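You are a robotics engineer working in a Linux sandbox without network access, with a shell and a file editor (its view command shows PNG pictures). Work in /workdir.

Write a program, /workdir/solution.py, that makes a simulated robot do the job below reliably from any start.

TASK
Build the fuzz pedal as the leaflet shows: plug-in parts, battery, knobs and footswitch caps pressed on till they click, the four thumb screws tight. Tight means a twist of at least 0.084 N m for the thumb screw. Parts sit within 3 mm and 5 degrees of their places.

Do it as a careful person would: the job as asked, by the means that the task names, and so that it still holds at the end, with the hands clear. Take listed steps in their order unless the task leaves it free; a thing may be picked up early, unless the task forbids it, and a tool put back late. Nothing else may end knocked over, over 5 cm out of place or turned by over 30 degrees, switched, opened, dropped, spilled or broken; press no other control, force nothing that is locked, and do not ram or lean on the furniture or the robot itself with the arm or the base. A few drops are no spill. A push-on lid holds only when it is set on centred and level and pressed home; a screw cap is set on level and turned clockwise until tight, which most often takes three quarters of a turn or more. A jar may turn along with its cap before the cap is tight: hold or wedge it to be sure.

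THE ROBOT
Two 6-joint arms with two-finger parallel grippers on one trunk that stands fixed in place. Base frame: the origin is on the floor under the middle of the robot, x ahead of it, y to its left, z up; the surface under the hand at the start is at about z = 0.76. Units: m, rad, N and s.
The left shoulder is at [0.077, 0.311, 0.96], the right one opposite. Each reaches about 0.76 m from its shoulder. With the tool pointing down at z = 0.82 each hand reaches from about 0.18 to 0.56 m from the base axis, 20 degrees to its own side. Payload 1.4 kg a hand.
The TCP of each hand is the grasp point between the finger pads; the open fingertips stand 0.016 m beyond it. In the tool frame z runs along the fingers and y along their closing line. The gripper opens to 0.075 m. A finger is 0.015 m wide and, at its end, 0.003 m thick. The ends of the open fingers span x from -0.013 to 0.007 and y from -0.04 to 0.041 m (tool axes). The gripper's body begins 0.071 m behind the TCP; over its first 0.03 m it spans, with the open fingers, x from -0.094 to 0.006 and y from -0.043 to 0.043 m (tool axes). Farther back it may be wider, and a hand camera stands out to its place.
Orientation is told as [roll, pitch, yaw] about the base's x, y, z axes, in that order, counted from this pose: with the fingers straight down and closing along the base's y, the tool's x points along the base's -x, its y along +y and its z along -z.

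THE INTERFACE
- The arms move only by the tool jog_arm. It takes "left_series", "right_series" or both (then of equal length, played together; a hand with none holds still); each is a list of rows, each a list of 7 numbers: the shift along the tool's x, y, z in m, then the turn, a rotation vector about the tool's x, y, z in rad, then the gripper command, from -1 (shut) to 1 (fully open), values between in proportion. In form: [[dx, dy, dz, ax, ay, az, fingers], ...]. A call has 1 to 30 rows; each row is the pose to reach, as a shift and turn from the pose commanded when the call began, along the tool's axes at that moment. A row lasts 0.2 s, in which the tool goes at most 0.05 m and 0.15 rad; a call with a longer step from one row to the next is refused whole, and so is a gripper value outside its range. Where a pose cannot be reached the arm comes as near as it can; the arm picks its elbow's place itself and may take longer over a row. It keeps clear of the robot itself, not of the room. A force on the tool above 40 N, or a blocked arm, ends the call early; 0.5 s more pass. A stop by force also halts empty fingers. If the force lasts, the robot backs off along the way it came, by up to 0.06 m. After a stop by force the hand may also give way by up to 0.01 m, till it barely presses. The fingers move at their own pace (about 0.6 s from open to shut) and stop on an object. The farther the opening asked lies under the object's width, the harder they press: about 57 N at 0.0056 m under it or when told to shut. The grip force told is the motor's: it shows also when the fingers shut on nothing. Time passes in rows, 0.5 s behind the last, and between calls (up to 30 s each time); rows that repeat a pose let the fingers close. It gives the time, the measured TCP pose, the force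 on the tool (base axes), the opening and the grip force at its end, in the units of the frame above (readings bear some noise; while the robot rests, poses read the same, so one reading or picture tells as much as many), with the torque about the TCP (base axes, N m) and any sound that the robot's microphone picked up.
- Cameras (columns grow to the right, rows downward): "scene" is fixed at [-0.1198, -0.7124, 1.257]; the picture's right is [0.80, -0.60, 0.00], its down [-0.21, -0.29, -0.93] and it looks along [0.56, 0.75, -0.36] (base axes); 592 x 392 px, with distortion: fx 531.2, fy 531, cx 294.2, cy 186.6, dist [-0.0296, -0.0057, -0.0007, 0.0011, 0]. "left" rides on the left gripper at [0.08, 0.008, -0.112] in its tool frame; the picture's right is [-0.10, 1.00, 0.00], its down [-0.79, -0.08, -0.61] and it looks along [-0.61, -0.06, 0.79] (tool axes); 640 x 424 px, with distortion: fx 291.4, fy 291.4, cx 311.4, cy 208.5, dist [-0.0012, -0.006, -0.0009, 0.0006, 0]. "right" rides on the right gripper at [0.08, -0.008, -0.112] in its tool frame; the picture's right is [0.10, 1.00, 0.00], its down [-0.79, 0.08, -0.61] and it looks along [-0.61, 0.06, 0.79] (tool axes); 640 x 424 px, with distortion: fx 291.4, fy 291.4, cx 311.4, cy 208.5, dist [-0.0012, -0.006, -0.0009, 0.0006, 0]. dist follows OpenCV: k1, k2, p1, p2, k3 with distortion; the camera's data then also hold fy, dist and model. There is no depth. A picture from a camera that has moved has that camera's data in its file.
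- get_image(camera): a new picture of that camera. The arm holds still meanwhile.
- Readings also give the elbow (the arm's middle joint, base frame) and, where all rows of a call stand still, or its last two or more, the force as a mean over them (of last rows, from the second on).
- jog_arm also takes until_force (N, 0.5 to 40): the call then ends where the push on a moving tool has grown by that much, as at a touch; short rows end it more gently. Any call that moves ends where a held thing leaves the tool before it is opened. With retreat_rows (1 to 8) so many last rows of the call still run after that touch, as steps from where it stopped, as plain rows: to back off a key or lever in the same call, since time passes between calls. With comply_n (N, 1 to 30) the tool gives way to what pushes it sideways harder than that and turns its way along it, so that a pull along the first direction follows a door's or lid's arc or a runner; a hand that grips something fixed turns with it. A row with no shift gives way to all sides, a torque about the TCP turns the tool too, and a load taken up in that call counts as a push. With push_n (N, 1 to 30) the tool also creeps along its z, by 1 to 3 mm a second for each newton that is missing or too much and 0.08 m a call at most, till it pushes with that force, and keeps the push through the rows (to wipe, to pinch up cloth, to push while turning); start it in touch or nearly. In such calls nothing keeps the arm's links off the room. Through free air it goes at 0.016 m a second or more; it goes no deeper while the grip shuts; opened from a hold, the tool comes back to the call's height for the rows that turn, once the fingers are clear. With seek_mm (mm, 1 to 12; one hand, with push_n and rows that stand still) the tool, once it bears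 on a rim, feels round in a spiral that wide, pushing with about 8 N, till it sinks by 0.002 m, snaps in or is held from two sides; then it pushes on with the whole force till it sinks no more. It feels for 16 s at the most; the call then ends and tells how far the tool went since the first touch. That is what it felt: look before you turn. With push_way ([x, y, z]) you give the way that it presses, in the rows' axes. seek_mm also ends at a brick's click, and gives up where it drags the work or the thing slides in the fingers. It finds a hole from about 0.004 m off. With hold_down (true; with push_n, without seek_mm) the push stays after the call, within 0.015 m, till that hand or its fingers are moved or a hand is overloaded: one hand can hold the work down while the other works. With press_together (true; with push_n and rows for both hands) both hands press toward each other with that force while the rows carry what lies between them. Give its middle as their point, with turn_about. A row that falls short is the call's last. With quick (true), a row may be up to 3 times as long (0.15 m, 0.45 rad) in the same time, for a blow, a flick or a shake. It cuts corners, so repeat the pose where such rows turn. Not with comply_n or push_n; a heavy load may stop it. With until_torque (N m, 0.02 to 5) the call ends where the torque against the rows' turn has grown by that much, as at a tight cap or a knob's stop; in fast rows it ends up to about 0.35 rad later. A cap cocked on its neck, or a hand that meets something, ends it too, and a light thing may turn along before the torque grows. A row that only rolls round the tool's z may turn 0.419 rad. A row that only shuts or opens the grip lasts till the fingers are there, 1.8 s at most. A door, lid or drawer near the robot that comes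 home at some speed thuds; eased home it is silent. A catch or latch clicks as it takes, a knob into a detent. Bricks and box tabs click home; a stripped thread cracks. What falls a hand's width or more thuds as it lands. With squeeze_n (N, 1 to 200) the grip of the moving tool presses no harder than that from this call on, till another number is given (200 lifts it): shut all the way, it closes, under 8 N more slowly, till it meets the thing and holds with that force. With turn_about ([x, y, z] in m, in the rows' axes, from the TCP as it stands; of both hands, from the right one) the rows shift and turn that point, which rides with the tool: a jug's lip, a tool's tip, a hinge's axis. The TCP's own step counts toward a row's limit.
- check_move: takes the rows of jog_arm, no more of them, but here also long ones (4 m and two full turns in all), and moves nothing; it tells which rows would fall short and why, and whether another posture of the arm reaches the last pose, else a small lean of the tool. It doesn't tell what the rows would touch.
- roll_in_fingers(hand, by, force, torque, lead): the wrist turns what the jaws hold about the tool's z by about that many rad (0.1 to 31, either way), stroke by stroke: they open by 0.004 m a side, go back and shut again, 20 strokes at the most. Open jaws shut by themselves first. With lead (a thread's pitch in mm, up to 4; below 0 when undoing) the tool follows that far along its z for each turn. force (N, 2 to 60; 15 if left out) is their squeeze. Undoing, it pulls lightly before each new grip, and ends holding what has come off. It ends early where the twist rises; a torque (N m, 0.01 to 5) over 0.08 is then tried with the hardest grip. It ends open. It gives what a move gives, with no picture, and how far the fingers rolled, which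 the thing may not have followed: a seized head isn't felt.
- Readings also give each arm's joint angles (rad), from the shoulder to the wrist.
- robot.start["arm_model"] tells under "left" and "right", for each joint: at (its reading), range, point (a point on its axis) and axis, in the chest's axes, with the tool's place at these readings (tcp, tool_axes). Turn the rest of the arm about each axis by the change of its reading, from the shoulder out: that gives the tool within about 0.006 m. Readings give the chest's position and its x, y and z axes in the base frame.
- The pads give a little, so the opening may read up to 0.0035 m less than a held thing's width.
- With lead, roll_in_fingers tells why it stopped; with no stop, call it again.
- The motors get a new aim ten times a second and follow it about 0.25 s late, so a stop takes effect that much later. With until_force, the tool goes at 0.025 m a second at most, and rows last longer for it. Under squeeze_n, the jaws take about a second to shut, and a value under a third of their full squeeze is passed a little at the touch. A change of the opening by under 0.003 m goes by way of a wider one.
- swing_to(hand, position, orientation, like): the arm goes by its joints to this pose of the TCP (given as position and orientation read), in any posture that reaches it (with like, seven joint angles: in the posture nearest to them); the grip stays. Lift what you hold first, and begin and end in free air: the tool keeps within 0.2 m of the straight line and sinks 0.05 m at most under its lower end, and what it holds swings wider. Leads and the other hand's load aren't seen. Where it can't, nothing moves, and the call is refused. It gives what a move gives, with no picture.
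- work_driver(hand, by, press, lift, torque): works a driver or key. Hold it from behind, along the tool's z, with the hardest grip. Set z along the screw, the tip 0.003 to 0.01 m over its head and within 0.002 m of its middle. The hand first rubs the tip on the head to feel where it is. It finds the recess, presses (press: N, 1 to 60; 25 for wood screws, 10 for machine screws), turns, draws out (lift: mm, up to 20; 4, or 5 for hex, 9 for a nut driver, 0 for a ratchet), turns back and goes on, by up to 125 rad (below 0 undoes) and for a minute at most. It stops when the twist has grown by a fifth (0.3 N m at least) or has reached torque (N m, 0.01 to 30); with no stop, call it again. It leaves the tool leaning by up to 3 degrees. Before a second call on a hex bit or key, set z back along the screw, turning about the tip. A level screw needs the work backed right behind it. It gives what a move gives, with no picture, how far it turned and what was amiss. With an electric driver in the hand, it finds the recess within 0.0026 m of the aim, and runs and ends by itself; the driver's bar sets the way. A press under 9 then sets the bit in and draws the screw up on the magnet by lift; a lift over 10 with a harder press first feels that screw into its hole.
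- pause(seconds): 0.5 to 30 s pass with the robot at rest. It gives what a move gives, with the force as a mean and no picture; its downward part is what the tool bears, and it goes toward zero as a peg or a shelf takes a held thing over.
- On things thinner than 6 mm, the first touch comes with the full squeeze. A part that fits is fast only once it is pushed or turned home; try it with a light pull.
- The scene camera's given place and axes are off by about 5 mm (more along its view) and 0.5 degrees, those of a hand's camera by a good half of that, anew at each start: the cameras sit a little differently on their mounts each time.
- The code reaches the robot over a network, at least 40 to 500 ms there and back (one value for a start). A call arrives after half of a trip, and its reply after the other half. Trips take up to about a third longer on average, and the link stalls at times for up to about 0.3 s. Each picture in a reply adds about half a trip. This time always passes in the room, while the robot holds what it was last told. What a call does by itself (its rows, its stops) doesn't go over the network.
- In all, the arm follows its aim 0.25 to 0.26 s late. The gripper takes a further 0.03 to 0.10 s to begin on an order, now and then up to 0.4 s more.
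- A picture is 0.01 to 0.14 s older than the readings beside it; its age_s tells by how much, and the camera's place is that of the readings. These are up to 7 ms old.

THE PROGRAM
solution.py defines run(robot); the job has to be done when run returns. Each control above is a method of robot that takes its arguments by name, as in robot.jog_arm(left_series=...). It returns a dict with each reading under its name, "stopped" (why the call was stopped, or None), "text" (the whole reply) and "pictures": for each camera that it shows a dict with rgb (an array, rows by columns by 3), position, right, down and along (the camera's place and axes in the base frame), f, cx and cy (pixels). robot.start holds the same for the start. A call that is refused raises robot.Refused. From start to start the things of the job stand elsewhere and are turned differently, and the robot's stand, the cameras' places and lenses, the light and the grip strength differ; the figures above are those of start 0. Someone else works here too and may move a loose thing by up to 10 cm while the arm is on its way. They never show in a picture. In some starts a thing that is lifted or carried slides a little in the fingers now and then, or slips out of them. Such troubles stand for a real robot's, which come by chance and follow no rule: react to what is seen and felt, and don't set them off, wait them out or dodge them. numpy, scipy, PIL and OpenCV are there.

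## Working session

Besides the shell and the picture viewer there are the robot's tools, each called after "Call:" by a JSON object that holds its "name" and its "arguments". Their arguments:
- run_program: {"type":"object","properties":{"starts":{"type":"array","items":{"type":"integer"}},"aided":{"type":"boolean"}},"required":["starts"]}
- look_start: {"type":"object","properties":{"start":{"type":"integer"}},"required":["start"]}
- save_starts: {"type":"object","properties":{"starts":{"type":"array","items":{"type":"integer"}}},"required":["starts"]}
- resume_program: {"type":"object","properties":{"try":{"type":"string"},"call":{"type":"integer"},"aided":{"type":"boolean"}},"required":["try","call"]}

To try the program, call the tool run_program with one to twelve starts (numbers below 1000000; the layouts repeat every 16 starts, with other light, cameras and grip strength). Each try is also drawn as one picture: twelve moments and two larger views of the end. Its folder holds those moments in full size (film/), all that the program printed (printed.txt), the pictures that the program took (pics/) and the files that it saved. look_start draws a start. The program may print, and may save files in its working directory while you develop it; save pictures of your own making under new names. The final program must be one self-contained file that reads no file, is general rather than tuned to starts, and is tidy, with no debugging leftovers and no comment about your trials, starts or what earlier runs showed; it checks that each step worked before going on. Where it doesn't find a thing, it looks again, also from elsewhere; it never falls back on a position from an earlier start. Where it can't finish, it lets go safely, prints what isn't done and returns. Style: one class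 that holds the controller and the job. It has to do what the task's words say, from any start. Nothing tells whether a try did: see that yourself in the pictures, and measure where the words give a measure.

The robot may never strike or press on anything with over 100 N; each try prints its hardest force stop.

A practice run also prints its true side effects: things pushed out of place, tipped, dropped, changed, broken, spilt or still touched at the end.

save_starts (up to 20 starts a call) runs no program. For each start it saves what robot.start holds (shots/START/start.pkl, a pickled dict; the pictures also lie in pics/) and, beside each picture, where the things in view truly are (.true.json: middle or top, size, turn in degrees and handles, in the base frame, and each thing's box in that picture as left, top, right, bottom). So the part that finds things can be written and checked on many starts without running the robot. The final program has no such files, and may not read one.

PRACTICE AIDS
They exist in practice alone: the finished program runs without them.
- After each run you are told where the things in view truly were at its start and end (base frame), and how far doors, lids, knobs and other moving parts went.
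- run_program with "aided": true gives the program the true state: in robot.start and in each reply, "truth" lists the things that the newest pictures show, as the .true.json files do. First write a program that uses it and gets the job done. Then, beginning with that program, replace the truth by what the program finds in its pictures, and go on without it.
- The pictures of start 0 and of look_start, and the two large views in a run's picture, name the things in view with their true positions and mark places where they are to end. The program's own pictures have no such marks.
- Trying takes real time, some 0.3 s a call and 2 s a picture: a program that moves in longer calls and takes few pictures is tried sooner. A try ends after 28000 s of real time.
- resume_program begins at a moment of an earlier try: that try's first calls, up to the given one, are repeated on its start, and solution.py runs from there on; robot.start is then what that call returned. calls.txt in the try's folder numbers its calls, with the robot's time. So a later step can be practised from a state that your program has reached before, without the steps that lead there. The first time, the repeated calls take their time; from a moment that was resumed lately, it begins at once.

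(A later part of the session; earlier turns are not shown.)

```bash
cd /workdir/dev; python3 - <<'E'
from ed import *
cut('c_const','HUES = ','UPRIGHT_BONUS','''HUES = {"green": (-1.05, -0.55, 0.5, 0.3), "purple": (0.8, 0.95, 0.5, 0.3), "blue": (-0.35, 0.6, 0.42, 0.25),
        "orange": (0.63, -0.95, 0.72, 0.16), "gold": (0.29, -0.9, 0.62, 0.13), "red": (1.45, -0.15, 0.55, 0.35)}
''')
sub('c_kit','''        return make_shape(cylinder(0, 0, radius, 5.5, height, colour) + cylinder(0, 0, 3, 0, 5.5))''',
'''        return make_shape(cylinder(0, 0, radius, 5.6, height, colour) + cylinder(0, 0, 2.8, 0, 5.6))''',
'box(0, 0, 5.5, 10, 5.5, height, colour) + box(0, 0, 3.7, 8.2, 0, 5.5)','box(0, 0, 5.35, 9.85, 5.7, height, colour) + box(0, 0, 3.7, 8.2, 0, 5.7)',
'can(5.25, 18, "blue"), "transistor": can(4.9, 14, "silver")','can(5.3, 18.1, "blue"), "transistor": can(4.75, 13.9, "silver")',
'brick(11, "black"), "relay": brick(17, "orange")','brick(11.2, "black"), "relay": brick(17.2, "orange")',
'cylinder(0, 0, 6.3, 9, 18, "gold") + cylinder(0, 0, 2, 0, 9)','cylinder(0, 0, 6.3, 9.6, 18.1, "gold") + cylinder(0, 0, 2, 0, 9.6)',
'cylinder(0, 0, 10.3, 0, 17, "cream", top_radius=8.9)','cylinder(0, 0, 10.6, 0, 17.3, "cream", top_radius=9.0)')
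cut('b_sight','            sureness = plain * {"black"','        view.tints[colour] =','''            rough = cv2.morphologyEx(light, cv2.MORPH_GRADIENT, np.ones((5, 5)))
            sureness = plain * {"black": ramp(-light, 0.3, 0.65), "cream": ramp(light, 0.25, 0.55),
                                "silver": ramp(np.maximum(light, rough * ramp(light, -0.6, -0.3)), 0.1, 0.35)}[colour]
''')
sub('b_sight','''    return Record(pose=pose, information=information, pull=pull, count=len(agreement), support=agreement.mean(),
                  merit=(agreement - 0.2).sum())''','''    return Record(pose=pose, information=information, pull=pull, count=len(agreement), support=agreement.mean(),
                  merit=(agreement - 0.2) @ np.hstack([lone_share(marks) for marks in seen]))''',
'def mark_jacobian(','''def lone_share(marks):
    """How much of a stretch of edge each mark has to itself in the picture."""
    return 1 / np.exp(-np.square(marks.pixels[:, None] - marks.pixels).sum(2) / 9).sum(1)


def mark_jacobian(''')
cut('e_find','    def free_tints(','    def find_outline(','''    def free_tints(self, view, thing):
        """The thing's colours in the view, but for what the gripper and known things account for."""
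        hidden = silhouette(view, view.gripper, view.pose @ view.tool, 4)
        tints = {}
        for colour in thing.shape.colours[:2 if thing.name == "battery" else 1]:
            tints[colour] = tint(view, colour) * ~hidden
            for other in self.others(thing):
                if colour == "silver" and "tray" not in other.name:
                    tints[colour] *= ~silhouette(view, other.shape, other.pose, 3)
                elif colour in other.shape.colours:
                    tints[colour] *= ~silhouette(view, other.shape, other.pose, 2, colour)
        return Record(view=view, hidden=hidden, tints=tints)

    def spots(self, thing, pictures, middle, half, count):
        """The places in an area where the views agree most on the thing's colour."""
        xs, ys = (np.arange(-each, each, 2 * MM) + centre for centre, each in zip(middle, half))
        grid = np.stack(np.meshgrid(xs, ys, [0.0], indexing="ij"), -1)[:, :, 0]
        ground = self.ground(grid.reshape(-1, 3), thing).reshape(grid.shape[:2])
        size, votes = thing.shape.reach / (2 * MM), []
        for rise in (5 * MM, thing.shape.high[2] - 3 * MM):
            grid[..., 2] = ground + rise
            total, voters = np.zeros((2, *grid.shape[:2]), np.float32)
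            for picture in pictures:
                pixels = project(picture.view, grid)
                free = sample((~picture.hidden).astype(np.float32), pixels)
                total += free * np.log(sample(cv2.blur(sum(picture.tints.values()), (3, 3)), pixels) + 0.1)
                voters += free
            votes.append(cv2.GaussianBlur(np.exp((total - 0.7) / (voters + 0.3)), (0, 0), size / 3))
        grid[..., 2] = ground + 7 * MM
        votes = np.maximum(*votes)
        peaks = (votes == cv2.dilate(votes, np.ones((int(size) // 2 * 2 + 1,) * 2))) & (votes > 0.13)
        return grid[peaks][np.argsort(-votes[peaks])[:count]]

    def rough_poses(self, thing, pictures, sights, spot, turns, slack, count):
        """The likeliest of the ways in which the thing may rest near the spot."""
        shape = thing.shape
        steps = np.array([(x, y, z, 0, 0, 0) for x, y in itertools.product(np.linspace(-slack, slack, 7), repeat=2)
                          for z in (0, 4 * MM)])
        coloured = [(colour, corners * 0.7 + corners.mean(0) * 0.3) for colour, corners in zip(shape.colours, shape.corners)
                    if colour in pictures[0].tints]
        rated = []
        for rotation in turns:
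            pose = frame(spot - rotation @ np.vstack([corners for _, corners in coloured]).mean(0), rotation)
            pose[2, 3] += self.ground(spot[None], thing)[0] - apply(pose, shape.skin)[:, 2].min()
            scores = -steps[:, 2] / MM * 0.5
            for picture, (view, blockers) in zip(pictures, sights):
                marks = seen_marks(view, shape, pose, blockers)
                if len(marks.index) > 5:
                    blur = slack / 6 * view.focal[0] / np.linalg.norm(spot - view.pose[:3, 3])
                    scores = scores + (edge_agreement(marks, spot, steps, blur) - 0.2) @ lone_share(marks)
                    for colour, corners in coloured:
                        pixels = project(view, apply(pose, corners) + steps[:, None, :3])
                        scores = scores + (sample(picture.tints[colour], pixels).mean(1) - 0.5) * len(marks.index) / 3
            rated.append((scores.max() + UPRIGHT_BONUS * (rotation[2, 2] > 0.99), nudged(pose, steps[scores.argmax()])))
        return [pose for _, pose in sorted(rated, key=lambda pair: -pair[0])[:count]]

    @staticmethod
    def colour_merit(thing, pose, pictures):
        """How well the pose covers the thing's colours and nothing else, and the share that has them."""
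        merit, area, tinted = 0.0, 1e-6, 0.0
        for picture in pictures:
            scale = picture.view.focal[0] / np.linalg.norm(pose[:3, 3] - picture.view.pose[:3, 3]) * thing.shape.reach
            for colour, sureness in picture.tints.items():
                covered = sureness[silhouette(picture.view, thing.shape, pose, 0, colour) & ~picture.hidden]
                worth = (covered - (0.75 if colour == "silver" else 0.35)).sum()
                merit += worth / scale ** 2 * len(thing.shape.points) / 4
                area, tinted = area + len(covered), tinted + covered.sum()
        return merit, tinted / area

    def candidates(self, thing, views, middle, half):
        """Poses in the area at which the views show the thing, the best first."""
        pictures = [self.free_tints(view, thing) for view in views]
        found = []
        for spot in self.spots(thing, pictures, middle, half, 9 if thing.name in ("transistor", "chip") else 4):
            near = [picture for picture in pictures if inside(picture.view, project(picture.view, spot), 12)]
            near = sorted(near, key=lambda picture: np.linalg.norm(spot - picture.view.pose[:3, 3])
                          + picture.hidden[tuple(project(picture.view, spot).astype(int)[::-1])])[:5]
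            if not near:
                continue
            sights = [(picture.view, self.blockers(picture.view, thing, spot)) for picture in near]
            slack = 9 * MM if thing.shape.reach > 20 * MM else 4.5 * MM
            for pose in self.rough_poses(thing, near, sights, spot, resting_turns(thing.name), slack, 4):
                resting = apply(pose, thing.shape.skin)[:, 2].min() < self.ground(spot[None], thing)[0] + MM
                for covariance in [doubt(1.5, 2, 10, 9)] + [doubt(1.5, 0.4, 0.7, 8)] * int(resting):
                    fit = match(sights, thing.shape, pose, covariance)
                    merit, fit.tinted = self.colour_merit(thing, fit.pose, near)
                    fit.merit = (fit.merit + merit + self.likeliness(thing, fit.pose)) / np.sqrt(len(near))
                    fit.doubt = covariance
                    if fit.count > 14:
                        found.append(fit)
        return sorted(found, key=lambda fit: -fit.merit)

    def likeliness(self, thing, pose):
        """A bonus for a pose in which the thing would stay at rest, and a fine for one within other things."""
        points = apply(pose, thing.shape.skin)
        height = (points[:, 2] - self.ground(points, thing)).min()
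        askew = min(np.linalg.norm(pose[2, :3] - rotation[2]) for rotation in resting_turns(thing.name))
        gaps = [gap_between(other.shape, other.pose, thing.shape, pose, 2 * MM) for other in self.others(thing)
                if other.name not in DECKS]
        propped = min(gaps, default=1) < 2 * MM or any(
            clearance(tray.shape, apply(inverse(tray.pose), points[points[:, 2] > tray.pose[2, 3] + 3 * MM]), 2 * MM) < 2 * MM
            for tray in self.known("parts tray"))
        loose = max(ramp(abs(height), MM, 3 * MM), ramp(askew, 3 * DEG, 9 * DEG))
        return UPRIGHT_BONUS * ((tilt_of(pose) < 25 * DEG) - loose * (1 if propped else 3)
                                - 20 * ramp(-min(gaps, default=1), 1.5 * MM, 3.5 * MM))

''')
E
time python3 t9.py left
```

```text
0 batt m71 s70 t37 r-22 | rela m35 s60 t59 r-10 | capa m33 s58 t82 r0 | capa m30 s55 t74 r0 | chip m20 s41 t43 r10 BAD [ 0. -0. -1.] tilt 2/69 dy 0 | tran m16 s47 t85 r9 | tran m9 s3 t97 r8 BAD [ 129. -136.  -26.] tilt 0/0 dy 0
1 batt m106 s70 t53 r-33 | rela m37 s61 t63 r-4 | capa m38 s73 t59 r-0 | capa m29 s51 t68 r-0 | chip m66 s62 t71 r-2 | tran m29 s59 t94 r6 | tran m15 s51 t84 r6
3 batt m83 s64 t49 r29 | rela m37 s60 t57 r-8 | capa m45 s36 t81 r4 | capa m29 s58 t67 r0 | chip m13 s52 t55 r7 | tran m19 s50 t93 r8 | tran m14 s51 t80 r8
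2 batt m97 s70 t50 r-13 | rela m62 s75 t66 r0 | capa m26 s53 t65 r0 | capa m24 s41 t66 r-6 | chip m16 s46 t62 r9 | tran m21 s55 t91 r9 | tran m15 s55 t82 r9
4 batt m72 s65 t43 r-42 | rela m97 s69 t78 r0 | capa m26 s71 t67 r-14 BAD [-47. 171.  -1.] tilt 1/0 dy 0 | capa m14 s47 t63 r0 | chip m4 s36 t46 r2 | tran m22 s51 t92 r4 | tran m7 s46 t73 r4
5 batt m78 s60 t51 r29 | rela m46 s72 t54 r0 | capa m48 s69 t71 r9 | capa m12 s52 t71 r2 | chip m51 s56 t67 r23 | tran m22 s46 t95 r9 | tran m14 s46 t85 r9
6 batt m90 s63 t52 r-25 | rela m71 s65 t73 r-17 | capa m41 s76 t66 r-11 | capa m18 s45 t65 r-11 | chip m84 s51 t94 r1 | tran m23 s50 t93 r7 | tran m17 s50 t91 r7
7 batt m91 s67 t52 r-37 | rela m49 s72 t56 r-24 | capa m35 s71 t60 r-18 | capa m34 s73 t66 r-18 | chip m66 s53 t91 r2 | tran m13 s28 t99 r7 | tran m8 s18 t94 r7 BAD [-2.  1. -2.] tilt 90/0 dy 0
8 batt m91 s64 t54 r-41 | rela m54 s73 t53 r0 | capa m44 s77 t68 r-12 | capa m39 s66 t68 r-12 | chip m73 s51 t86 r5 | tran m23 s65 t96 r7 BAD [20. 75. -0.] tilt 2/0 dy 0 | tran m20 s43 t95 r7
9 batt m106 s65 t55 r-13 | rela m58 s69 t61 r0 | capa m46 s68 t69 r-2 | capa m32 s56 t67 r-2 | chip m20 s51 t66 r11 | tran m16 s32 t95 r6 | tran m12 s11 t98 r6 BAD [ 3. -1. -1.] tilt 90/0 dy 0
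11 batt m76 s70 t47 r-18 | rela m63 s78 t62 r0 | capa m34 s65 t69 r-1 | capa m28 s53 t62 r-1 | chip m19 s53 t72 r17 | tran m17 s49 t86 r9 | tran m13 s35 t96 r11
10 batt m94 s67 t53 r-28 | rela m35 s73 t50 r0 | capa m25 s62 t48 r0 | capa m15 s41 t60 r0 | chip m29 s34 t60 r-5 BAD [-1. -0. -1.] tilt 2/69 dy 0 | tran m10 s20 t89 r5 BAD [-3.  2.  2.] tilt 1/90 dy 0 | tran m8 s10 t97 r5 BAD [ 2. -2. -2.] tilt 90/0 dy 0
12 batt m80 s69 t52 r30 | rela m30 s58 t59 r9 | capa m34 s63 t66 r0 | capa m31 s62 t70 r0 | chip m52 s54 t82 r12 | tran m22 s53 t90 r5 | tran m14 s33 t97 r5
13 batt m70 s67 t36 r-32 | rela m59 s72 t65 r-42 | capa m11 s53 t65 r0 | capa m9 s40 t51 r-3 | chip m35 s33 t62 r10 BAD [-46. -20.   1.] tilt 71/0 dy 4 | tran m10 s48 t86 r2 BAD [-98. 133.  -6.] tilt 81/0 dy 0 | tran m6 s12 t87 r2 BAD [ 3.  0. -2.] tilt 90/0 dy 0
14 batt m100 s66 t56 r-18 | rela m8 s48 t61 r6 | capa m39 s37 t89 r-9 BAD [1. 1. 1.] tilt 79/67 dy 0 | capa m37 s57 t76 r-9 | chip m14 s41 t54 r-0 | tran m18 s49 t87 r7 | tran m14 s50 t82 r7
15 batt m97 s71 t52 r38 | rela m53 s69 t64 r8 | capa m42 s43 t86 r0 | capa m27 s55 t65 r0 | chip m65 s57 t85 r6 | tran m26 s65 t96 r7 | tran m19 s49 t95 r7
real	5m4.248s
user	8m9.401s
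sys	1m23.603s
```

View /workdir/v/a.png

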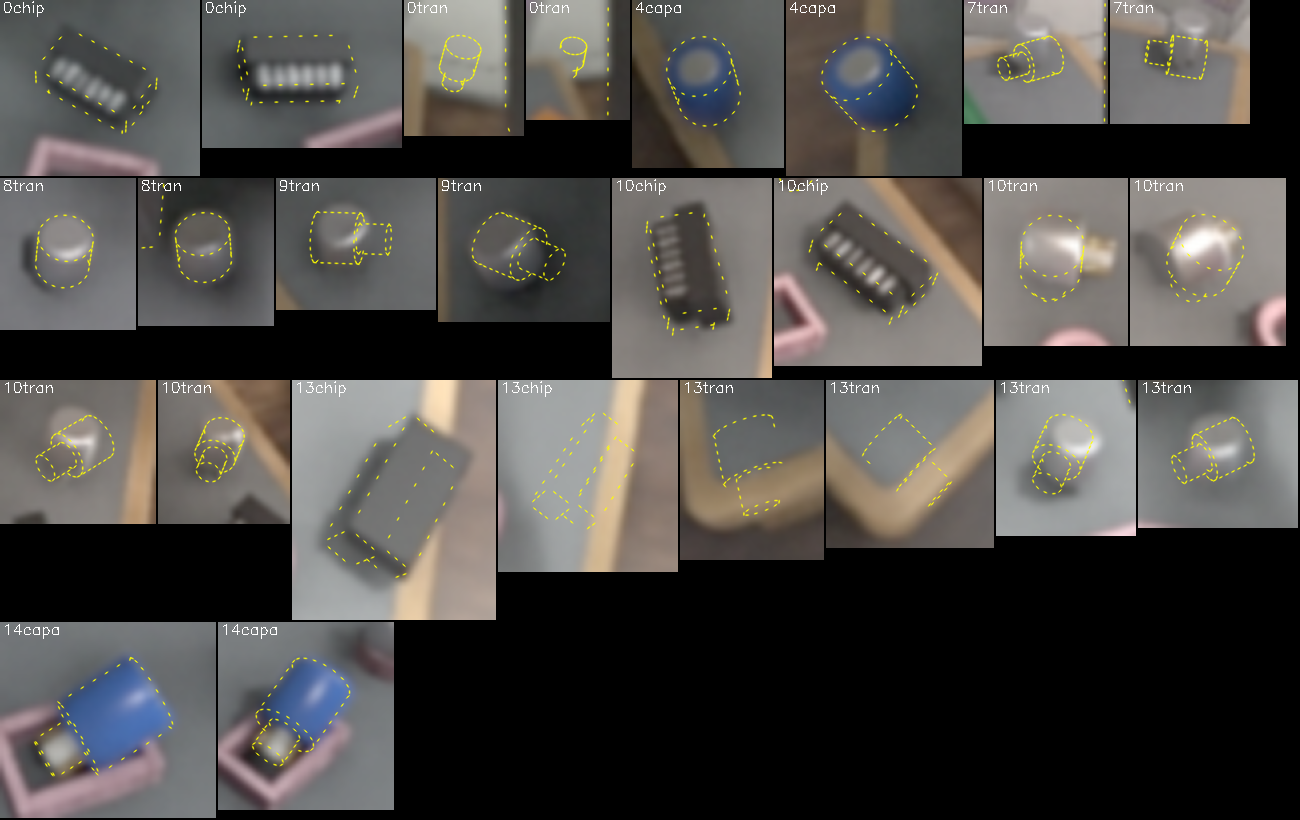

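```bash
cd /workdir/dev; cat > t12.py <<'E'
from t9 import *
ims=[]
for S,n in ((0,'chip'),(6,'chip'),(8,'chip'),(10,'chip'),(1,'chip'),(9,'chip')):
    b=pickle.load(open(f'/workdir/cache/{S}left.pkl','rb')); u=[u for u in aligned(b,S,'left') if u['name']==n][0]; print(S,u['yaw'],u['tilt'],u['centre'],u.get('size'))
    for v in b.views[1:]:
        p=project(v,u['centre']).astype(int); r=int(0.016*v.focal[0]/np.linalg.norm(u['centre']-v.pose[:3,3]))
        im=cv2.getRectSubPix(v.rgb,(2*r,2*r),tuple(map(float,p)))[::-1,::-1,::-1]
        im=cv2.resize((255*(np.clip(im/np.percentile(im,97),0,1))**0.7).astype(np.uint8),(170,170),interpolation=cv2.INTER_CUBIC); ims.append(im)
tile(ims,7,'/workdir/v/b.png')
E
python3 t12.py
```

```text
0 159.2656816029975 69 [0.56 0.14 0.79] [0.02, 0.011, 0.011]
6 183.661430569398 69 [0.46 0.14 0.79] [0.02, 0.011, 0.011]
8 199.8824704288772 69 [0.45 0.17 0.79] [0.02, 0.011, 0.011]
10 108.1555380499246 69 [0.55 0.11 0.79] [0.02, 0.011, 0.011]
1 0.3407497946889843 0 [0.49 0.19 0.79] [0.02, 0.011, 0.011]
9 253.50716771851174 0 [0.62 0.26 0.79] [0.02, 0.011, 0.011]
```

View /workdir/v/b.png

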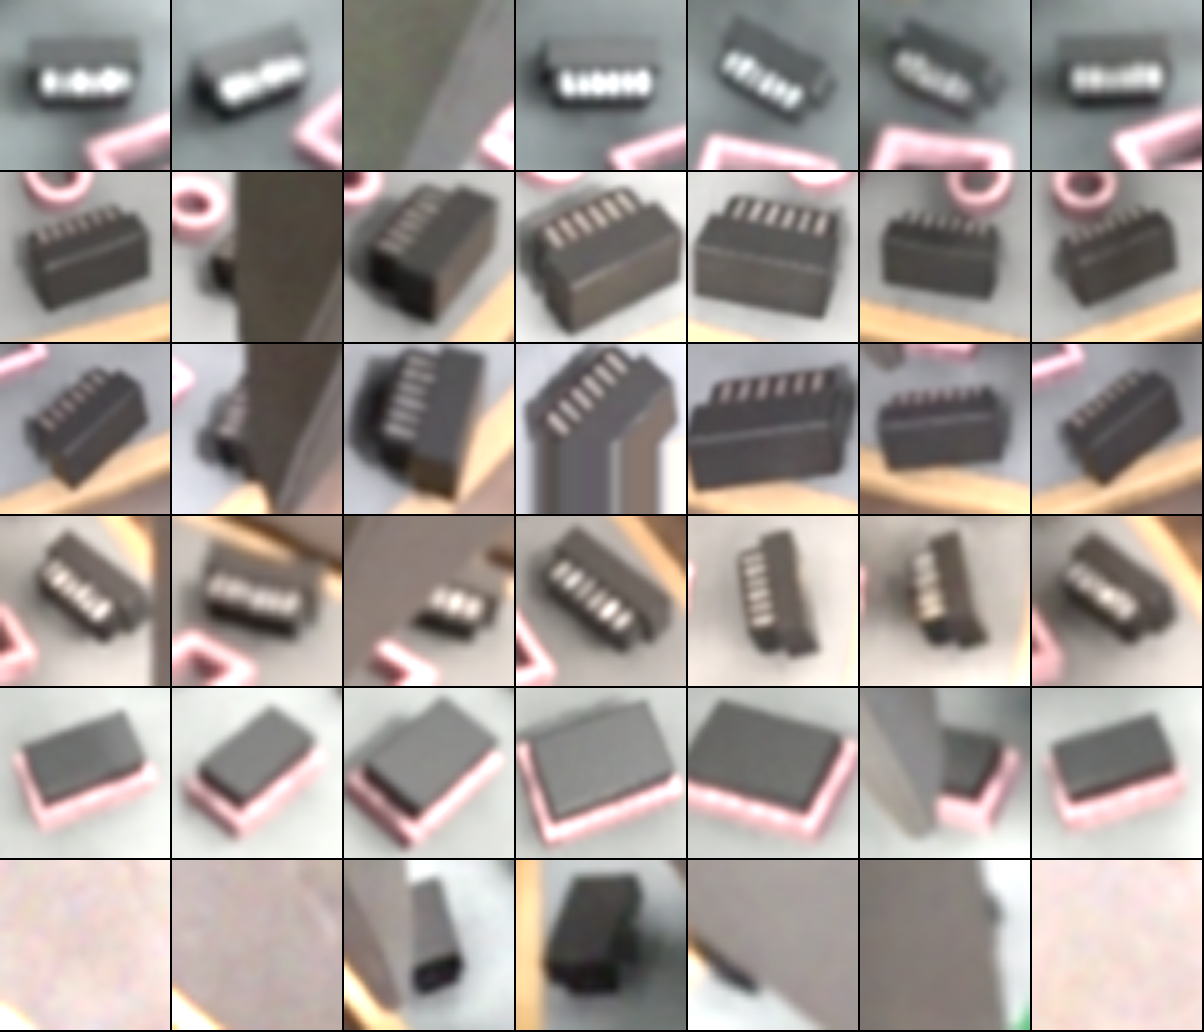

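```bash
cd /workdir/dev; python3 - <<'E'
from ed import *
sub('c_kit','''    def brick(height, colour):
        return make_shape(box(0, 0, 5.35, 9.85, 5.7, height, colour) + box(0, 0, 3.7, 8.2, 0, 5.7))
''','''    def brick(height, colour, pins=()):
        return make_shape(box(0, 0, 5.35, 9.85, 5.7, height, colour) + box(0, 0, 3.7, 8.2, 0, 5.7)
                          + [part for y in pins for x in (-3.8, 3.8) for part in line((x, y, 0), (x, y, 5.7))])
''','brick(11.2, "black")','brick(11.2, "black", np.add.outer(np.linspace(-6.25, 6.25, 6), (-0.6, 0.6)).ravel())')
cut('e_find','    def rough_poses(','    @staticmethod','''    def rough_poses(self, thing, pictures, sights, spot, slack):
        """The likeliest of the ways in which the thing may rest near the spot, upright and otherwise."""
        shape = thing.shape
        steps = np.array([(x, y, z, 0, 0, 0) for x, y in itertools.product(np.linspace(-slack, slack, 13), repeat=2)
                          for z in (-0.7 * MM, 0.7 * MM, 4 * MM)])
        coloured = [(colour, corners * 0.7 + corners.mean(0) * 0.3) for colour, corners in zip(shape.colours, shape.corners)
                    if colour in pictures[0].tints]
        rated = []
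        for rotation in resting_turns(thing.name):
            pose = frame(spot - rotation @ np.vstack([corners for _, corners in coloured]).mean(0), rotation)
            pose[2, 3] += self.ground(spot[None], thing)[0] - apply(pose, shape.skin)[:, 2].min()
            scores = -np.abs(steps[:, 2]) / MM * 0.5
            for picture, (view, blockers) in zip(pictures, sights):
                marks = seen_marks(view, shape, pose, blockers)
                if len(marks.index) > 5:
                    blur = slack / 18 * view.focal[0] / np.linalg.norm(spot - view.pose[:3, 3])
                    scores = scores + (edge_agreement(marks, spot, steps, blur) - 0.15) @ lone_share(marks)
                    for colour, corners in coloured:
                        pixels = project(view, apply(pose, corners) + steps[:, None, :3])
                        share = sample(picture.tints[colour], pixels).mean(1) - 0.5
                        scores = scores + share * len(marks.index) / (12 if colour == "silver" else 4)
            rated.append((-scores.max(), nudged(pose, steps[scores.argmax()])))
        poses = [pose for _, pose in sorted(rated, key=lambda pair: pair[0])]
        return [pose for pose in poses if pose[2, 2] > 0.99][:2] + [pose for pose in poses[:5] if pose[2, 2] < 0.99][:3]

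''')
sub('e_find','''                worth = (covered - (0.75 if colour == "silver" else 0.35)).sum()
''','''                worth = np.minimum(covered - 0.3, 0 if colour == "silver" else 0.5).sum()
''','''            slack = 9 * MM if thing.shape.reach > 20 * MM else 4.5 * MM
            for pose in self.rough_poses(thing, near, sights, spot, resting_turns(thing.name), slack, 4):
                resting = apply(pose, thing.shape.skin)[:, 2].min() < self.ground(spot[None], thing)[0] + MM
                for covariance in [doubt(1.5, 2, 10, 9)] + [doubt(1.5, 0.4, 0.7, 8)] * int(resting):
''','''            for pose in self.rough_poses(thing, near, sights, spot, max(6 * MM, thing.shape.reach / 3)):
                resting = apply(pose, thing.shape.skin)[:, 2].min() < self.ground(spot[None], thing)[0] + MM
                for covariance in [doubt(0.8, 1.2, 7, 7)] + [doubt(0.6, 0.5, 0.7, 6)] * int(resting):
''','''        askew = min(np.linalg.norm(pose[2, :3] - rotation[2]) for rotation in resting_turns(thing.name))
''','''        askew = min(np.linalg.norm(np.abs(pose[2, :3]) - np.abs(rotation[2])) for rotation in resting_turns(thing.name))
''')
sub('c_kit','def resting_turns(name):','@functools.cache\ndef resting_turns(name):')
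sub('b_sight','''    for spread in (1.3, 1.0, 0.8, 0.7, None):
        seen = look()
''','''    for spread in (1.3, 1.0, 0.8, 0.7, None):
        seen = look()
''')
E
cat > prof.py <<'E'
from t9 import *
import cProfile,pstats
cProfile.run("test(9,'left',['transistor'])",'/tmp/p'); pstats.Stats('/tmp/p').sort_stats('cumtime').print_stats(22)
E
python3 prof.py | cut -c1-170 | grep -v '^$'
```

```text
9 tran m5 s36 t95 r1 | tran m5 s32 t95 r1
Mon Dec 21 17:40:17 2026    /tmp/p
         3005581 function calls (3005524 primitive calls) in 12.483 seconds
   Ordered by: cumulative time
   List reduced from 406 to 22 due to restriction <22>
   ncalls  tottime  percall  cumtime  percall filename:lineno(function)
        1    0.000    0.000   12.483   12.483 {built-in method builtins.exec}
        1    0.000    0.000   12.483   12.483 <string>:1(<module>)
        1    0.001    0.001   12.483   12.483 /workdir/dev/t9.py:11(test)
        2    0.008    0.004   12.271    6.135 /tmp/prog_2006.py:894(candidates)
     6350    0.753    0.000    6.990    0.001 /tmp/prog_2006.py:360(seen_marks)
      134    0.081    0.001    6.796    0.051 /tmp/prog_2006.py:416(match)
      874    0.011    0.000    4.734    0.005 /tmp/prog_2006.py:418(look)
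     5244    0.013    0.000    4.722    0.001 /tmp/prog_2006.py:419(<genexpr>)
       18    0.337    0.019    4.643    0.258 /tmp/prog_2006.py:856(rough_poses)
    22033    1.462    0.000    4.337    0.000 /tmp/prog_2006.py:187(hidden_by)
   201534    2.040    0.000    2.040    0.000 {method 'reduce' of 'numpy.ufunc' objects}
     1923    0.299    0.000    1.142    0.001 /tmp/prog_2006.py:389(edge_agreement)
    21576    0.896    0.000    0.900    0.000 /tmp/prog_2006.py:314(project)
    29796    0.232    0.000    0.729    0.000 /tmp/prog_2006.py:54(inverse)
    20355    0.024    0.000    0.701    0.000 {method 'max' of 'numpy.ndarray' objects}
     2032    0.248    0.000    0.689    0.000 /tmp/prog_2006.py:402(nearest_edges)
    20343    0.024    0.000    0.672    0.000 {method 'min' of 'numpy.ndarray' objects}
     1082    0.010    0.000    0.622    0.001 /tmp/prog_2006.py:422(jacobian)
    37244    0.482    0.000    0.611    0.000 /tmp/prog_2006.py:181(heights_over)
```

```bash
cd /workdir/dev; python3 - <<'E'
from ed import *
cut('a_geom','def heights_over(','def gap_between(','''def heights_over(shape, points, solids=slice(None)):
    """For each face of each of the shape's solids, the height of each point over it."""
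    planes = shape.planes[:, solids]
    faces = planes.reshape(-1, 4)
    return (faces[:, :3] @ points.T.astype(np.float32) + faces[:, 3:]).reshape(*planes.shape[:2], -1)


def hidden_by(shape, points, eye, margin=-0.15 * MM):
    """Which of the points the shape, grown by the margin, hides from the eye (all in the shape's frame)."""
    heights = heights_over(shape, np.vstack([eye, points])) - np.float32(margin)
    heights = heights[:, ~(heights > 0).all(2).any(0)]
    rate = heights[..., :1] - heights[..., 1:] + np.float32(1e-9)
    cut = -heights[..., 1:] / rate
    return (np.where(rate < 0, cut, 0).max(0) < np.where(rate >= 0, cut, 1).min(0)).any(0)


def clearance(shape, points, enough):
    """About how far the nearest of the points (in the shape's frame) is from the shape."""
    near = points[((points > shape.low - enough) & (points < shape.high + enough)).all(1)]
    return min(heights_over(shape, near).max(0).min(), enough) if len(near) else enough


''')
sub('a_geom','''def heights_over(shape, points, solids=slice(None)):''','def heights_over(shape, points):','''    planes = shape.planes[:, solids]
    faces = planes.reshape(-1, 4)''','''    faces = shape.planes.reshape(-1, 4)''','reshape(*planes.shape[:2], -1)','reshape(*shape.planes.shape[:2], -1)',
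'planes = np.tile([0.0, 0, 0, -1], (len(solids), 14, 1))','planes = np.tile([0.0, 0, 0, -1], (14, len(solids), 1))',
'planes[index, :len(faces)] = faces','planes[:len(faces), index] = faces',
'''    return frame(-pose[:3, :3].T @ pose[:3, 3], pose[:3, :3].T)''','''    return np.linalg.inv(pose)''')
cut('b_sight','def seen_marks(','def lone_share(','''def seen_marks(view, shape, pose, blockers, bold=False, margin=4, index=None):
    """The shape's marks in sight, or those on its long edges: places, pixels and normals in the picture."""
    eye = view.pose[:3, 3]
    sight = unit(shape.points - apply(inverse(pose), eye))
    points = apply(pose, shape.points + unit(sight[:, [1, 0, 2]] * [-1, 1, 0]) * shape.radii[:, None])
    if index is None:
        index = np.nonzero(inside(view, project(view, points), margin) & ((points - eye) @ view.pose[:3, 2] > 0.02)
                           & (np.abs((sight * shape.ways).sum(1)) < 0.98) & (shape.bold | (not bold)))[0]
        for other, other_pose, grown in [(shape, pose, -0.3 * MM), *blockers]:
            back = inverse(other_pose)
            index = index[~hidden_by(other, apply(back, points[index]), apply(back, eye), grown)]
    pixels, ahead = project(view, [points[index], points[index] + shape.ways[index] @ pose[:3, :3].T * MM])
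    return Record(view=view, index=index, points=points[index], pixels=pixels, normals=unit((ahead - pixels)[:, ::-1] * [1, -1]))


''')
sub('b_sight','''    for spread in (1.3, 1.0, 0.8, 0.7, None):
        seen = look()
''','''    for spread in (1.3, 1.0, 0.8, 0.7, None):
        seen = look() if spread in (1.3, 0.7) else [seen_marks(marks.view, shape, pose, [], index=marks.index) for marks in seen]
''')
sub('t9.py'.join(['/workdir/dev/','']),"b.shapes=make_shapes();","b.shapes=make_shapes(); reshape(b);","def test(",'''def reshape(b):
    for t in b.things: t.shape=b.shapes[t.name]
    for v in b.views: v.gripper=gripper_shape(75.0)
    for h in b.hands: h.shape=gripper_shape(75.0)
def test(''')
E
time python3 t9.py left
```

```text
0 batt m69 s66 t37 r-20 | rela m32 s59 t58 r-9 | capa m28 s57 t81 r-8 | capa m26 s55 t74 r-8 | chip m23 s21 t49 r14 BAD [2. 1. 1.] tilt 178/69 dy 0 | tran m11 s65 t68 r0 BAD [-65.  37.  -3.] tilt 4/0 dy 0 | tran m7 s46 t85 r0
1 batt m100 s70 t53 r-37 | rela m32 s61 t63 r-5 | capa m35 s73 t60 r-1 | capa m26 s56 t68 r-1 | chip m81 s62 t71 r-6 | tran m13 s57 t94 r0 | tran m8 s53 t84 r0
2 batt m94 s71 t50 r-9 | rela m55 s75 t65 r0 | capa m23 s53 t65 r12 | capa m20 s44 t66 r-5 | chip m19 s36 t63 r11 BAD [-2. -0.  2.] tilt 1/0 dy -7 | tran m9 s56 t82 r2 | tran m9 s54 t91 r2
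3 batt m76 s64 t49 r31 | rela m34 s60 t57 r-5 | capa m38 s35 t81 r-0 | capa m26 s58 t67 r0 | chip m16 s45 t55 r5 | tran m8 s50 t93 r0 | tran m8 s51 t79 r1
4 batt m69 s65 t42 r-32 | rela m86 s67 t78 r0 | capa m23 s73 t67 r-13 BAD [-47. 171.  -1.] tilt 2/0 dy 0 | capa m13 s47 t63 r0 | chip m7 s6 t41 r-2 BAD [-185.  -50.  -26.] tilt 0/0 dy 62 | tran m9 s51 t92 r2 | tran m6 s46 t71 r2
5 batt m75 s60 t51 r30 | rela m43 s73 t54 r0 | capa m42 s69 t70 r8 | capa m10 s50 t71 r1 | chip m60 s42 t67 r15 | tran m8 s45 t95 r0 | tran m7 s46 t85 r0
6 batt m85 s63 t52 r-24 | rela m62 s64 t73 r-15 | capa m37 s76 t66 r-8 | capa m16 s52 t65 r-8 | chip m97 s40 t94 r0 | tran m9 s50 t93 r0 | tran m8 s50 t91 r1
7 batt m86 s67 t52 r-36 | rela m46 s73 t56 r-19 | capa m33 s71 t59 r-19 | capa m30 s72 t65 r-19 | chip m73 s25 t91 r0 | tran m3 s27 t99 r1 | tran m1 s17 t97 r1
8 batt m84 s65 t55 r-38 | rela m50 s73 t53 r0 | capa m38 s77 t67 r-8 | capa m36 s66 t68 r-8 | chip m81 s36 t86 r1 | tran m11 s64 t96 r0 BAD [20. 75. -0.] tilt 2/0 dy 0 | tran m7 s44 t94 r0
9 batt m98 s66 t55 r-13 | rela m53 s70 t61 r0 | capa m40 s68 t69 r-5 | capa m29 s55 t67 r-5 | chip m25 s45 t66 r4 | tran m6 s37 t95 r1 | tran m5 s31 t95 r1
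10 batt m89 s67 t52 r-26 | rela m33 s73 t49 r0 | capa m24 s62 t48 r-3 | capa m13 s41 t59 r-3 | chip m33 s12 t60 r-5 BAD [-0.  0. -0.] tilt 2/69 dy 0 | tran m3 s27 t97 r1 | tran m1 s24 t96 r0 BAD [ 95. 162.   1.] tilt 0/0 dy 0
11 batt m74 s70 t48 r-16 | rela m57 s78 t62 r0 | capa m30 s65 t68 r-1 | capa m25 s53 t63 r-1 | chip m40 s16 t54 r9 BAD [-203.   16.  -25.] tilt 0/0 dy -3 | tran m9 s50 t86 r3 | tran m9 s63 t73 r3 BAD [ -2. -32.  -4.] tilt 2/0 dy 0
12 batt m76 s69 t52 r32 | rela m27 s58 t60 r0 | capa m31 s63 t66 r0 | capa m28 s62 t70 r0 | chip m60 s38 t81 r15 | tran m11 s53 t90 r1 | tran m5 s41 t96 r1
13 batt m72 s64 t36 r-31 | rela m54 s71 t65 r-36 | capa m10 s58 t65 r4 | capa m8 s40 t52 r-5 | chip m41 s20 t64 r14 BAD [-47. -20.   0.] tilt 70/0 dy -1 | tran m5 s40 t86 r1 | tran m3 s33 t97 r1
14 batt m95 s67 t56 r-18 | rela m8 s48 t60 r5 | capa m32 s57 t76 r-8 | capa m32 s38 t88 r0 BAD [1. 1. 1.] tilt 79/67 dy 0 | chip m17 s35 t54 r1 | tran m9 s49 t87 r1 | tran m8 s50 t82 r1
15 batt m91 s71 t52 r39 | rela m49 s69 t64 r8 | capa m36 s41 t86 r0 | capa m24 s55 t65 r0 | chip m73 s34 t86 r3 | tran m12 s65 t96 r0 | tran m8 s45 t93 r0
real	4m8.566s
user	6m41.094s
sys	1m13.184s
```

```bash
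cd /workdir/dev; python3 - <<'E'
from ed import *
sub('c_kit','box(0, 0, 3.7, 8.2, 0, 5.7)\n','box(0, 0, 3.7, 8.2, 0, 5.7, colour if pins else None)\n','np.add.outer(np.linspace(-6.25, 6.25, 6), (-0.6, 0.6)).ravel())','[2.5 * k + side for k in np.arange(-2.5, 3) for side in (-0.6, 0.6)])')
sub('e_find','0 if colour == "silver" else 0.5).sum()','{"silver": 0, "black": 0.15}.get(colour, 0.5)).sum()',
'''- 20 * ramp(-min(gaps, default=1), 1.5 * MM, 3.5 * MM))''','''- 20 * ramp(-min([height, *gaps]), 1.5 * MM, 3.5 * MM))''')
E
cat > t13.py <<'E'
from t9 import *
ims=[]
for a in sys.argv[2:]:
    S=int(a); n=sys.argv[1]
    b=pickle.load(open(f'/workdir/cache/{S}left.pkl','rb')); b.shapes=make_shapes(); reshape(b)
    for u in [u for u in aligned(b,S,'left') if u['name']==n]:
        t=b.add(n); c=b.candidates(t,b.views,u['centre'][:2],(0.012,0.012))
        print(S,u['tilt'],[f'{f.merit:.1f}/s{f.support*100:.0f}/{tilt_of(f.pose)/DEG:.0f}/{np.linalg.norm(centre(t,f.pose)-u["centre"])*1000:.1f}' for f in c[:8]])
        f=min(c,key=lambda f:abs(tilt_of(f.pose)/DEG-u['tilt'])/4-f.merit/3); b.put(t,b.table,f.pose,f.doubt)
        for v in b.views[1:]:
            if len(seen_marks(v,t.shape,t.pose,b.blockers(v,t,t.pose[:3,3])).index)>20:
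                im=overlay(b,v,[t],scale=4,box='auto',pad=5,gam=0.6); ims.append(im)
        t.pose=None
tile(ims,8,'/workdir/v/c.png')
E
python3 t13.py chip 0 10 4 6
```

```text
0 69 ['-5.6/s16/171/2.8', '-6.4/s-1/1/4.0', '-7.3/s2/0/3.6', '-7.4/s22/72/4.2', '-7.4/s21/70/4.2', '-9.1/s9/179/5.6', '-9.2/s4/70/2.8', '-10.2/s7/69/5.7']
10 69 ['-0.1/s24/169/1.9', '-1.3/s20/180/3.8', '-5.7/s26/170/5.3', '-5.8/s18/16/5.5', '-6.5/s21/179/4.2', '-7.5/s14/5/5.9', '-8.9/s19/74/6.7', '-9.5/s12/176/5.4']
4 0 ['1.3/s38/0/1.1', '1.3/s36/0/11.9', '-0.4/s35/90/7.7', '-0.5/s43/90/7.4', '-0.5/s38/6/11.2', '-1.1/s45/0/1.9', '-1.9/s24/0/5.2', '-1.9/s50/88/7.6']
6 69 ['42.5/s40/64/1.5', '42.5/s38/69/1.1', '21.9/s20/1/2.4', '21.6/s18/70/0.5', '16.3/s26/1/2.5', '15.7/s17/180/1.8', '14.1/s18/64/0.4', '10.0/s35/16/2.6']
```

View /workdir/v/c.png

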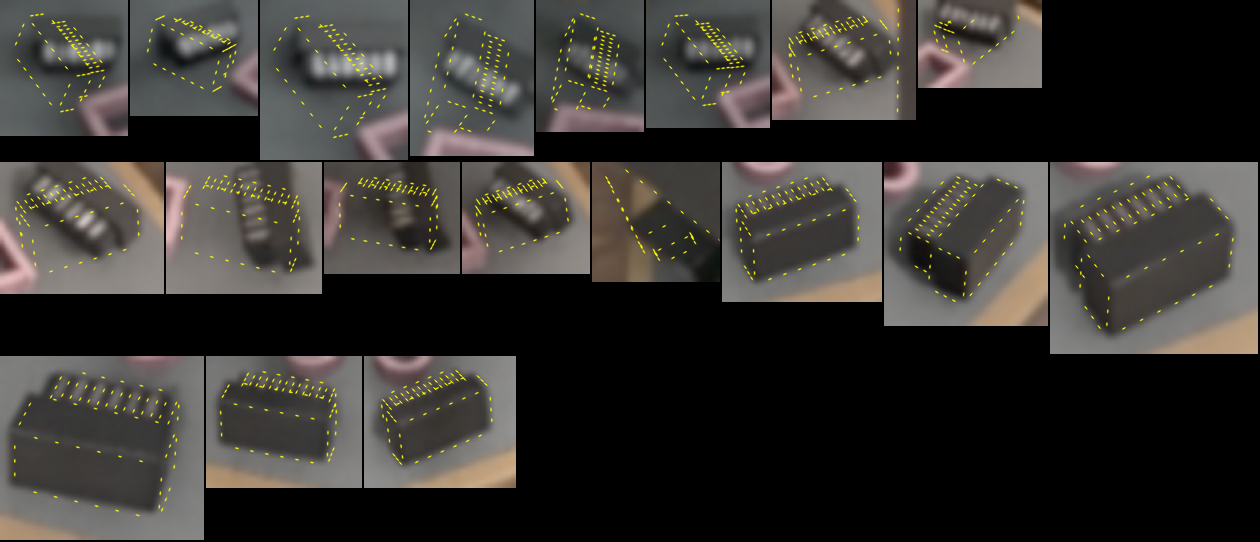

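```bash
cd /workdir/dev; python3 - <<'E'
from ed import *
cut('c_kit','    def brick(','    battery = ','''    def brick(height, colour, pins=()):
        return make_shape(box(0, 0, 5.35, 9.85, 5.7, height, colour) + box(0, 0, 3.7, 8.2, 0, 5.7)
                          + [part for x in pins for part in block(x, 0, 0.1, 6.9, 1, 5.3, "pins")])

''')
sub('c_kit','[2.5 * k + side for k in np.arange(-2.5, 3) for side in (-0.6, 0.6)])','(-3.7, 3.7))')
cut('b_sight','def silhouette(','def tint(','''def painted(view, shape, pose):
    """For each pixel the number of the shape's solid that it shows, or 0."""
    labels = np.zeros(view.size[::-1], np.uint8)
    solids = [apply(pose, corners) - view.pose[:3, 3] for corners in shape.corners]
    for index in np.argsort([-np.linalg.norm(points.mean(0)) for points in solids]):
        if (solids[index] @ view.pose[:3, 2]).min() > 0.005:
            outline = cv2.convexHull((project(view, solids[index] + view.pose[:3, 3]) * 8).astype(np.int32))
            cv2.fillConvexPoly(labels, outline, int(index) + 1, shift=3)
    return labels


def silhouette(view, shape, pose, grow, colour=None):
    """A mask of the pixels that the shape's solids cover, or those of them that have this colour."""
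    part = Record(corners=[corners for corners, each in zip(shape.corners, shape.colours) if colour in (None, each)])
    return cv2.dilate(painted(view, part, pose), np.ones((2 * grow + 1,) * 2, np.uint8)) > 0


''')
sub('b_sight','''            sureness = plain * {"black": ramp(-light, 0.3, 0.65), "cream": ramp(light, 0.25, 0.55),
''','''            thin = cv2.blur(cv2.morphologyEx(light, cv2.MORPH_TOPHAT, np.ones((9, 9))), (3, 3))
            sureness = plain * {"black": ramp(-light, 0.2, 0.6), "cream": ramp(light, 0.25, 0.55), "pins": ramp(thin, 0.08, 0.35),
''')
sub('e_find','''        for colour in thing.shape.colours[:2 if thing.name == "battery" else 1]:
''','''        for colour in dict.fromkeys(filter(None, thing.shape.colours[:1 if thing.name in DECKS else None])):
''','''cv2.blur(sum(picture.tints.values()), (3, 3))''','''cv2.blur(picture.any_tint, (3, 3))''',
'''        return Record(view=view, hidden=hidden, tints=tints)''','''        return Record(view=view, hidden=hidden, tints=tints, any_tint=sum(tints[each] for each in tints if each != "pins"))''',
'''sample(sum(picture.tints.values()), pixels).sum(1) * worth''','''sample(picture.any_tint, pixels).sum(1) * worth''',
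'''        coloured = [(colour, corners * 0.7 + corners.mean(0) * 0.3) for colour, corners in zip(shape.colours, shape.corners)
                    if colour in pictures[0].tints]
''','''        coloured = [(colour, corners * 0.7 + corners.mean(0) * 0.3)
                    for colour, corners in zip(shape.colours[:2], shape.corners) if colour]
''','''            for colour, sureness in picture.tints.items():
                covered = sureness[silhouette(picture.view, thing.shape, pose, 0, colour) & ~picture.hidden]
''','''            labels = painted(picture.view, thing.shape, pose) * ~picture.hidden
            for number, colour in enumerate(thing.shape.colours, 1):
                covered = picture.tints[colour][labels == number] if colour else np.zeros(0)
''','{"silver": 0, "black": 0.15}.get(colour, 0.5)).sum()','{"silver": 0, "black": 0.2}.get(colour, 0.6)).sum() * (1 + (colour == "pins"))')
E
python3 t13.py chip 0 10 4 6 2 11 9 3 14| cut -c1-130;  python3 t13.py transistor 7 10 9 13| cut -c1-130
```

```text
0 69 ['28.1/s39/59/2.7', '25.7/s26/69/2.4', '25.0/s38/166/4.1', '15.0/s12/180/5.6', '13.3/s8/180/5.4', '4.8/s20/70/2.8', '4.4/s12/
10 69 ['36.7/s48/69/2.0', '34.6/s47/68/2.0', '21.8/s26/180/3.1', '18.5/s24/179/3.9', '12.0/s32/168/2.0', '5.7/s31/166/2.1', '3.1/s
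4 0 ['3.8/s41/0/0.9', '1.6/s36/0/12.0', '1.0/s49/0/1.9', '0.6/s38/5/11.2', '0.2/s28/90/7.8', '0.1/s28/90/6.8', '-0.0/s23/0/5.2', '
6 69 ['46.4/s51/70/1.8', '46.4/s51/70/1.9', '44.6/s46/69/1.3', '43.6/s50/63/1.2', '22.1/s31/1/2.4', '12.7/s35/1/2.5', '-0.6/s40/15
2 0 ['4.9/s49/7/7.6', '4.7/s46/3/7.1', '3.3/s41/57/7.3', '-5.3/s24/73/9.7', '-6.5/s11/64/10.4']
11 0 ['8.8/s53/70/2.0', '7.4/s53/0/1.2', '7.3/s54/0/1.3', '5.0/s68/57/2.1', '-0.2/s34/70/3.9', '-0.3/s46/70/1.6', '-1.7/s59/2/1.5'
9 0 ['10.1/s51/0/0.3', '10.1/s51/0/0.3', '9.9/s51/2/0.3', '9.8/s51/2/0.3', '5.5/s23/69/3.4', '3.0/s41/45/2.3', '-0.5/s48/163/4.2',
3 0 ['3.2/s24/90/6.1', '2.4/s26/90/6.8', '2.3/s30/91/5.4', '2.3/s38/2/5.7', '2.1/s36/1/5.8', '-0.5/s28/97/6.2', '-2.2/s17/90/9.1',
14 0 ['9.9/s41/3/2.2', '9.8/s41/3/2.1', '4.0/s20/90/5.9', '2.3/s16/90/6.8', '2.1/s19/87/7.0', '2.0/s23/84/5.5', '1.3/s15/90/7.9', 
7 0 ['1.1/s16/1/0.6', '1.1/s16/0/0.7', '-0.4/s16/90/3.8', '-0.5/s15/90/4.8', '-1.1/s14/91/3.5', '-1.3/s19/95/3.9', '-1.5/s7/90/3.2
7 0 ['2.9/s27/3/0.5', '2.6/s27/3/0.6', '2.6/s24/1/0.1', '2.6/s24/1/0.1', '0.0/s19/90/3.7', '0.0/s19/90/3.7', '-0.1/s19/88/3.8', '-
10 0 ['3.1/s28/2/0.7', '3.0/s27/0/0.6', '-0.4/s13/180/3.1', '-0.7/s15/90/4.4', '-0.9/s16/89/1.0', '-2.6/s18/83/0.7', '-3.5/s23/74/
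10 90 ['1.8/s21/1/4.4', '0.8/s41/179/18.3', '-0.4/s20/90/0.9', '-0.6/s19/89/1.0', '-0.9/s17/89/5.6', '-1.3/s17/89/5.7', '-2.1/s9/1
9 0 ['5.4/s35/0/0.8', '5.4/s35/2/0.7', '-1.1/s14/89/1.2', '-2.2/s16/83/1.0', '-2.2/s19/90/4.1', '-3.2/s21/94/3.4', '-3.7/s16/87/3.
9 90 ['4.6/s31/90/1.5', '4.2/s30/89/1.4', '2.6/s34/84/1.7', '1.8/s34/83/1.7', '0.6/s24/179/3.8', '-1.4/s33/166/4.0', '-9.9/s35/0/2
13 0 ['5.3/s38/1/0.4', '5.2/s39/2/0.4', '-0.5/s15/90/1.6', '-0.7/s20/180/3.4', '-1.1/s15/90/2.4', '-2.0/s16/87/0.5', '-3.4/s18/89/
13 0 ['3.2/s33/0/1.3', '3.1/s35/3/1.2', '-2.0/s8/0/8.5', '-2.1/s19/90/5.2', '-3.0/s21/90/4.1', '-3.0/s17/95/4.1', '-3.6/s7/90/12.2
```

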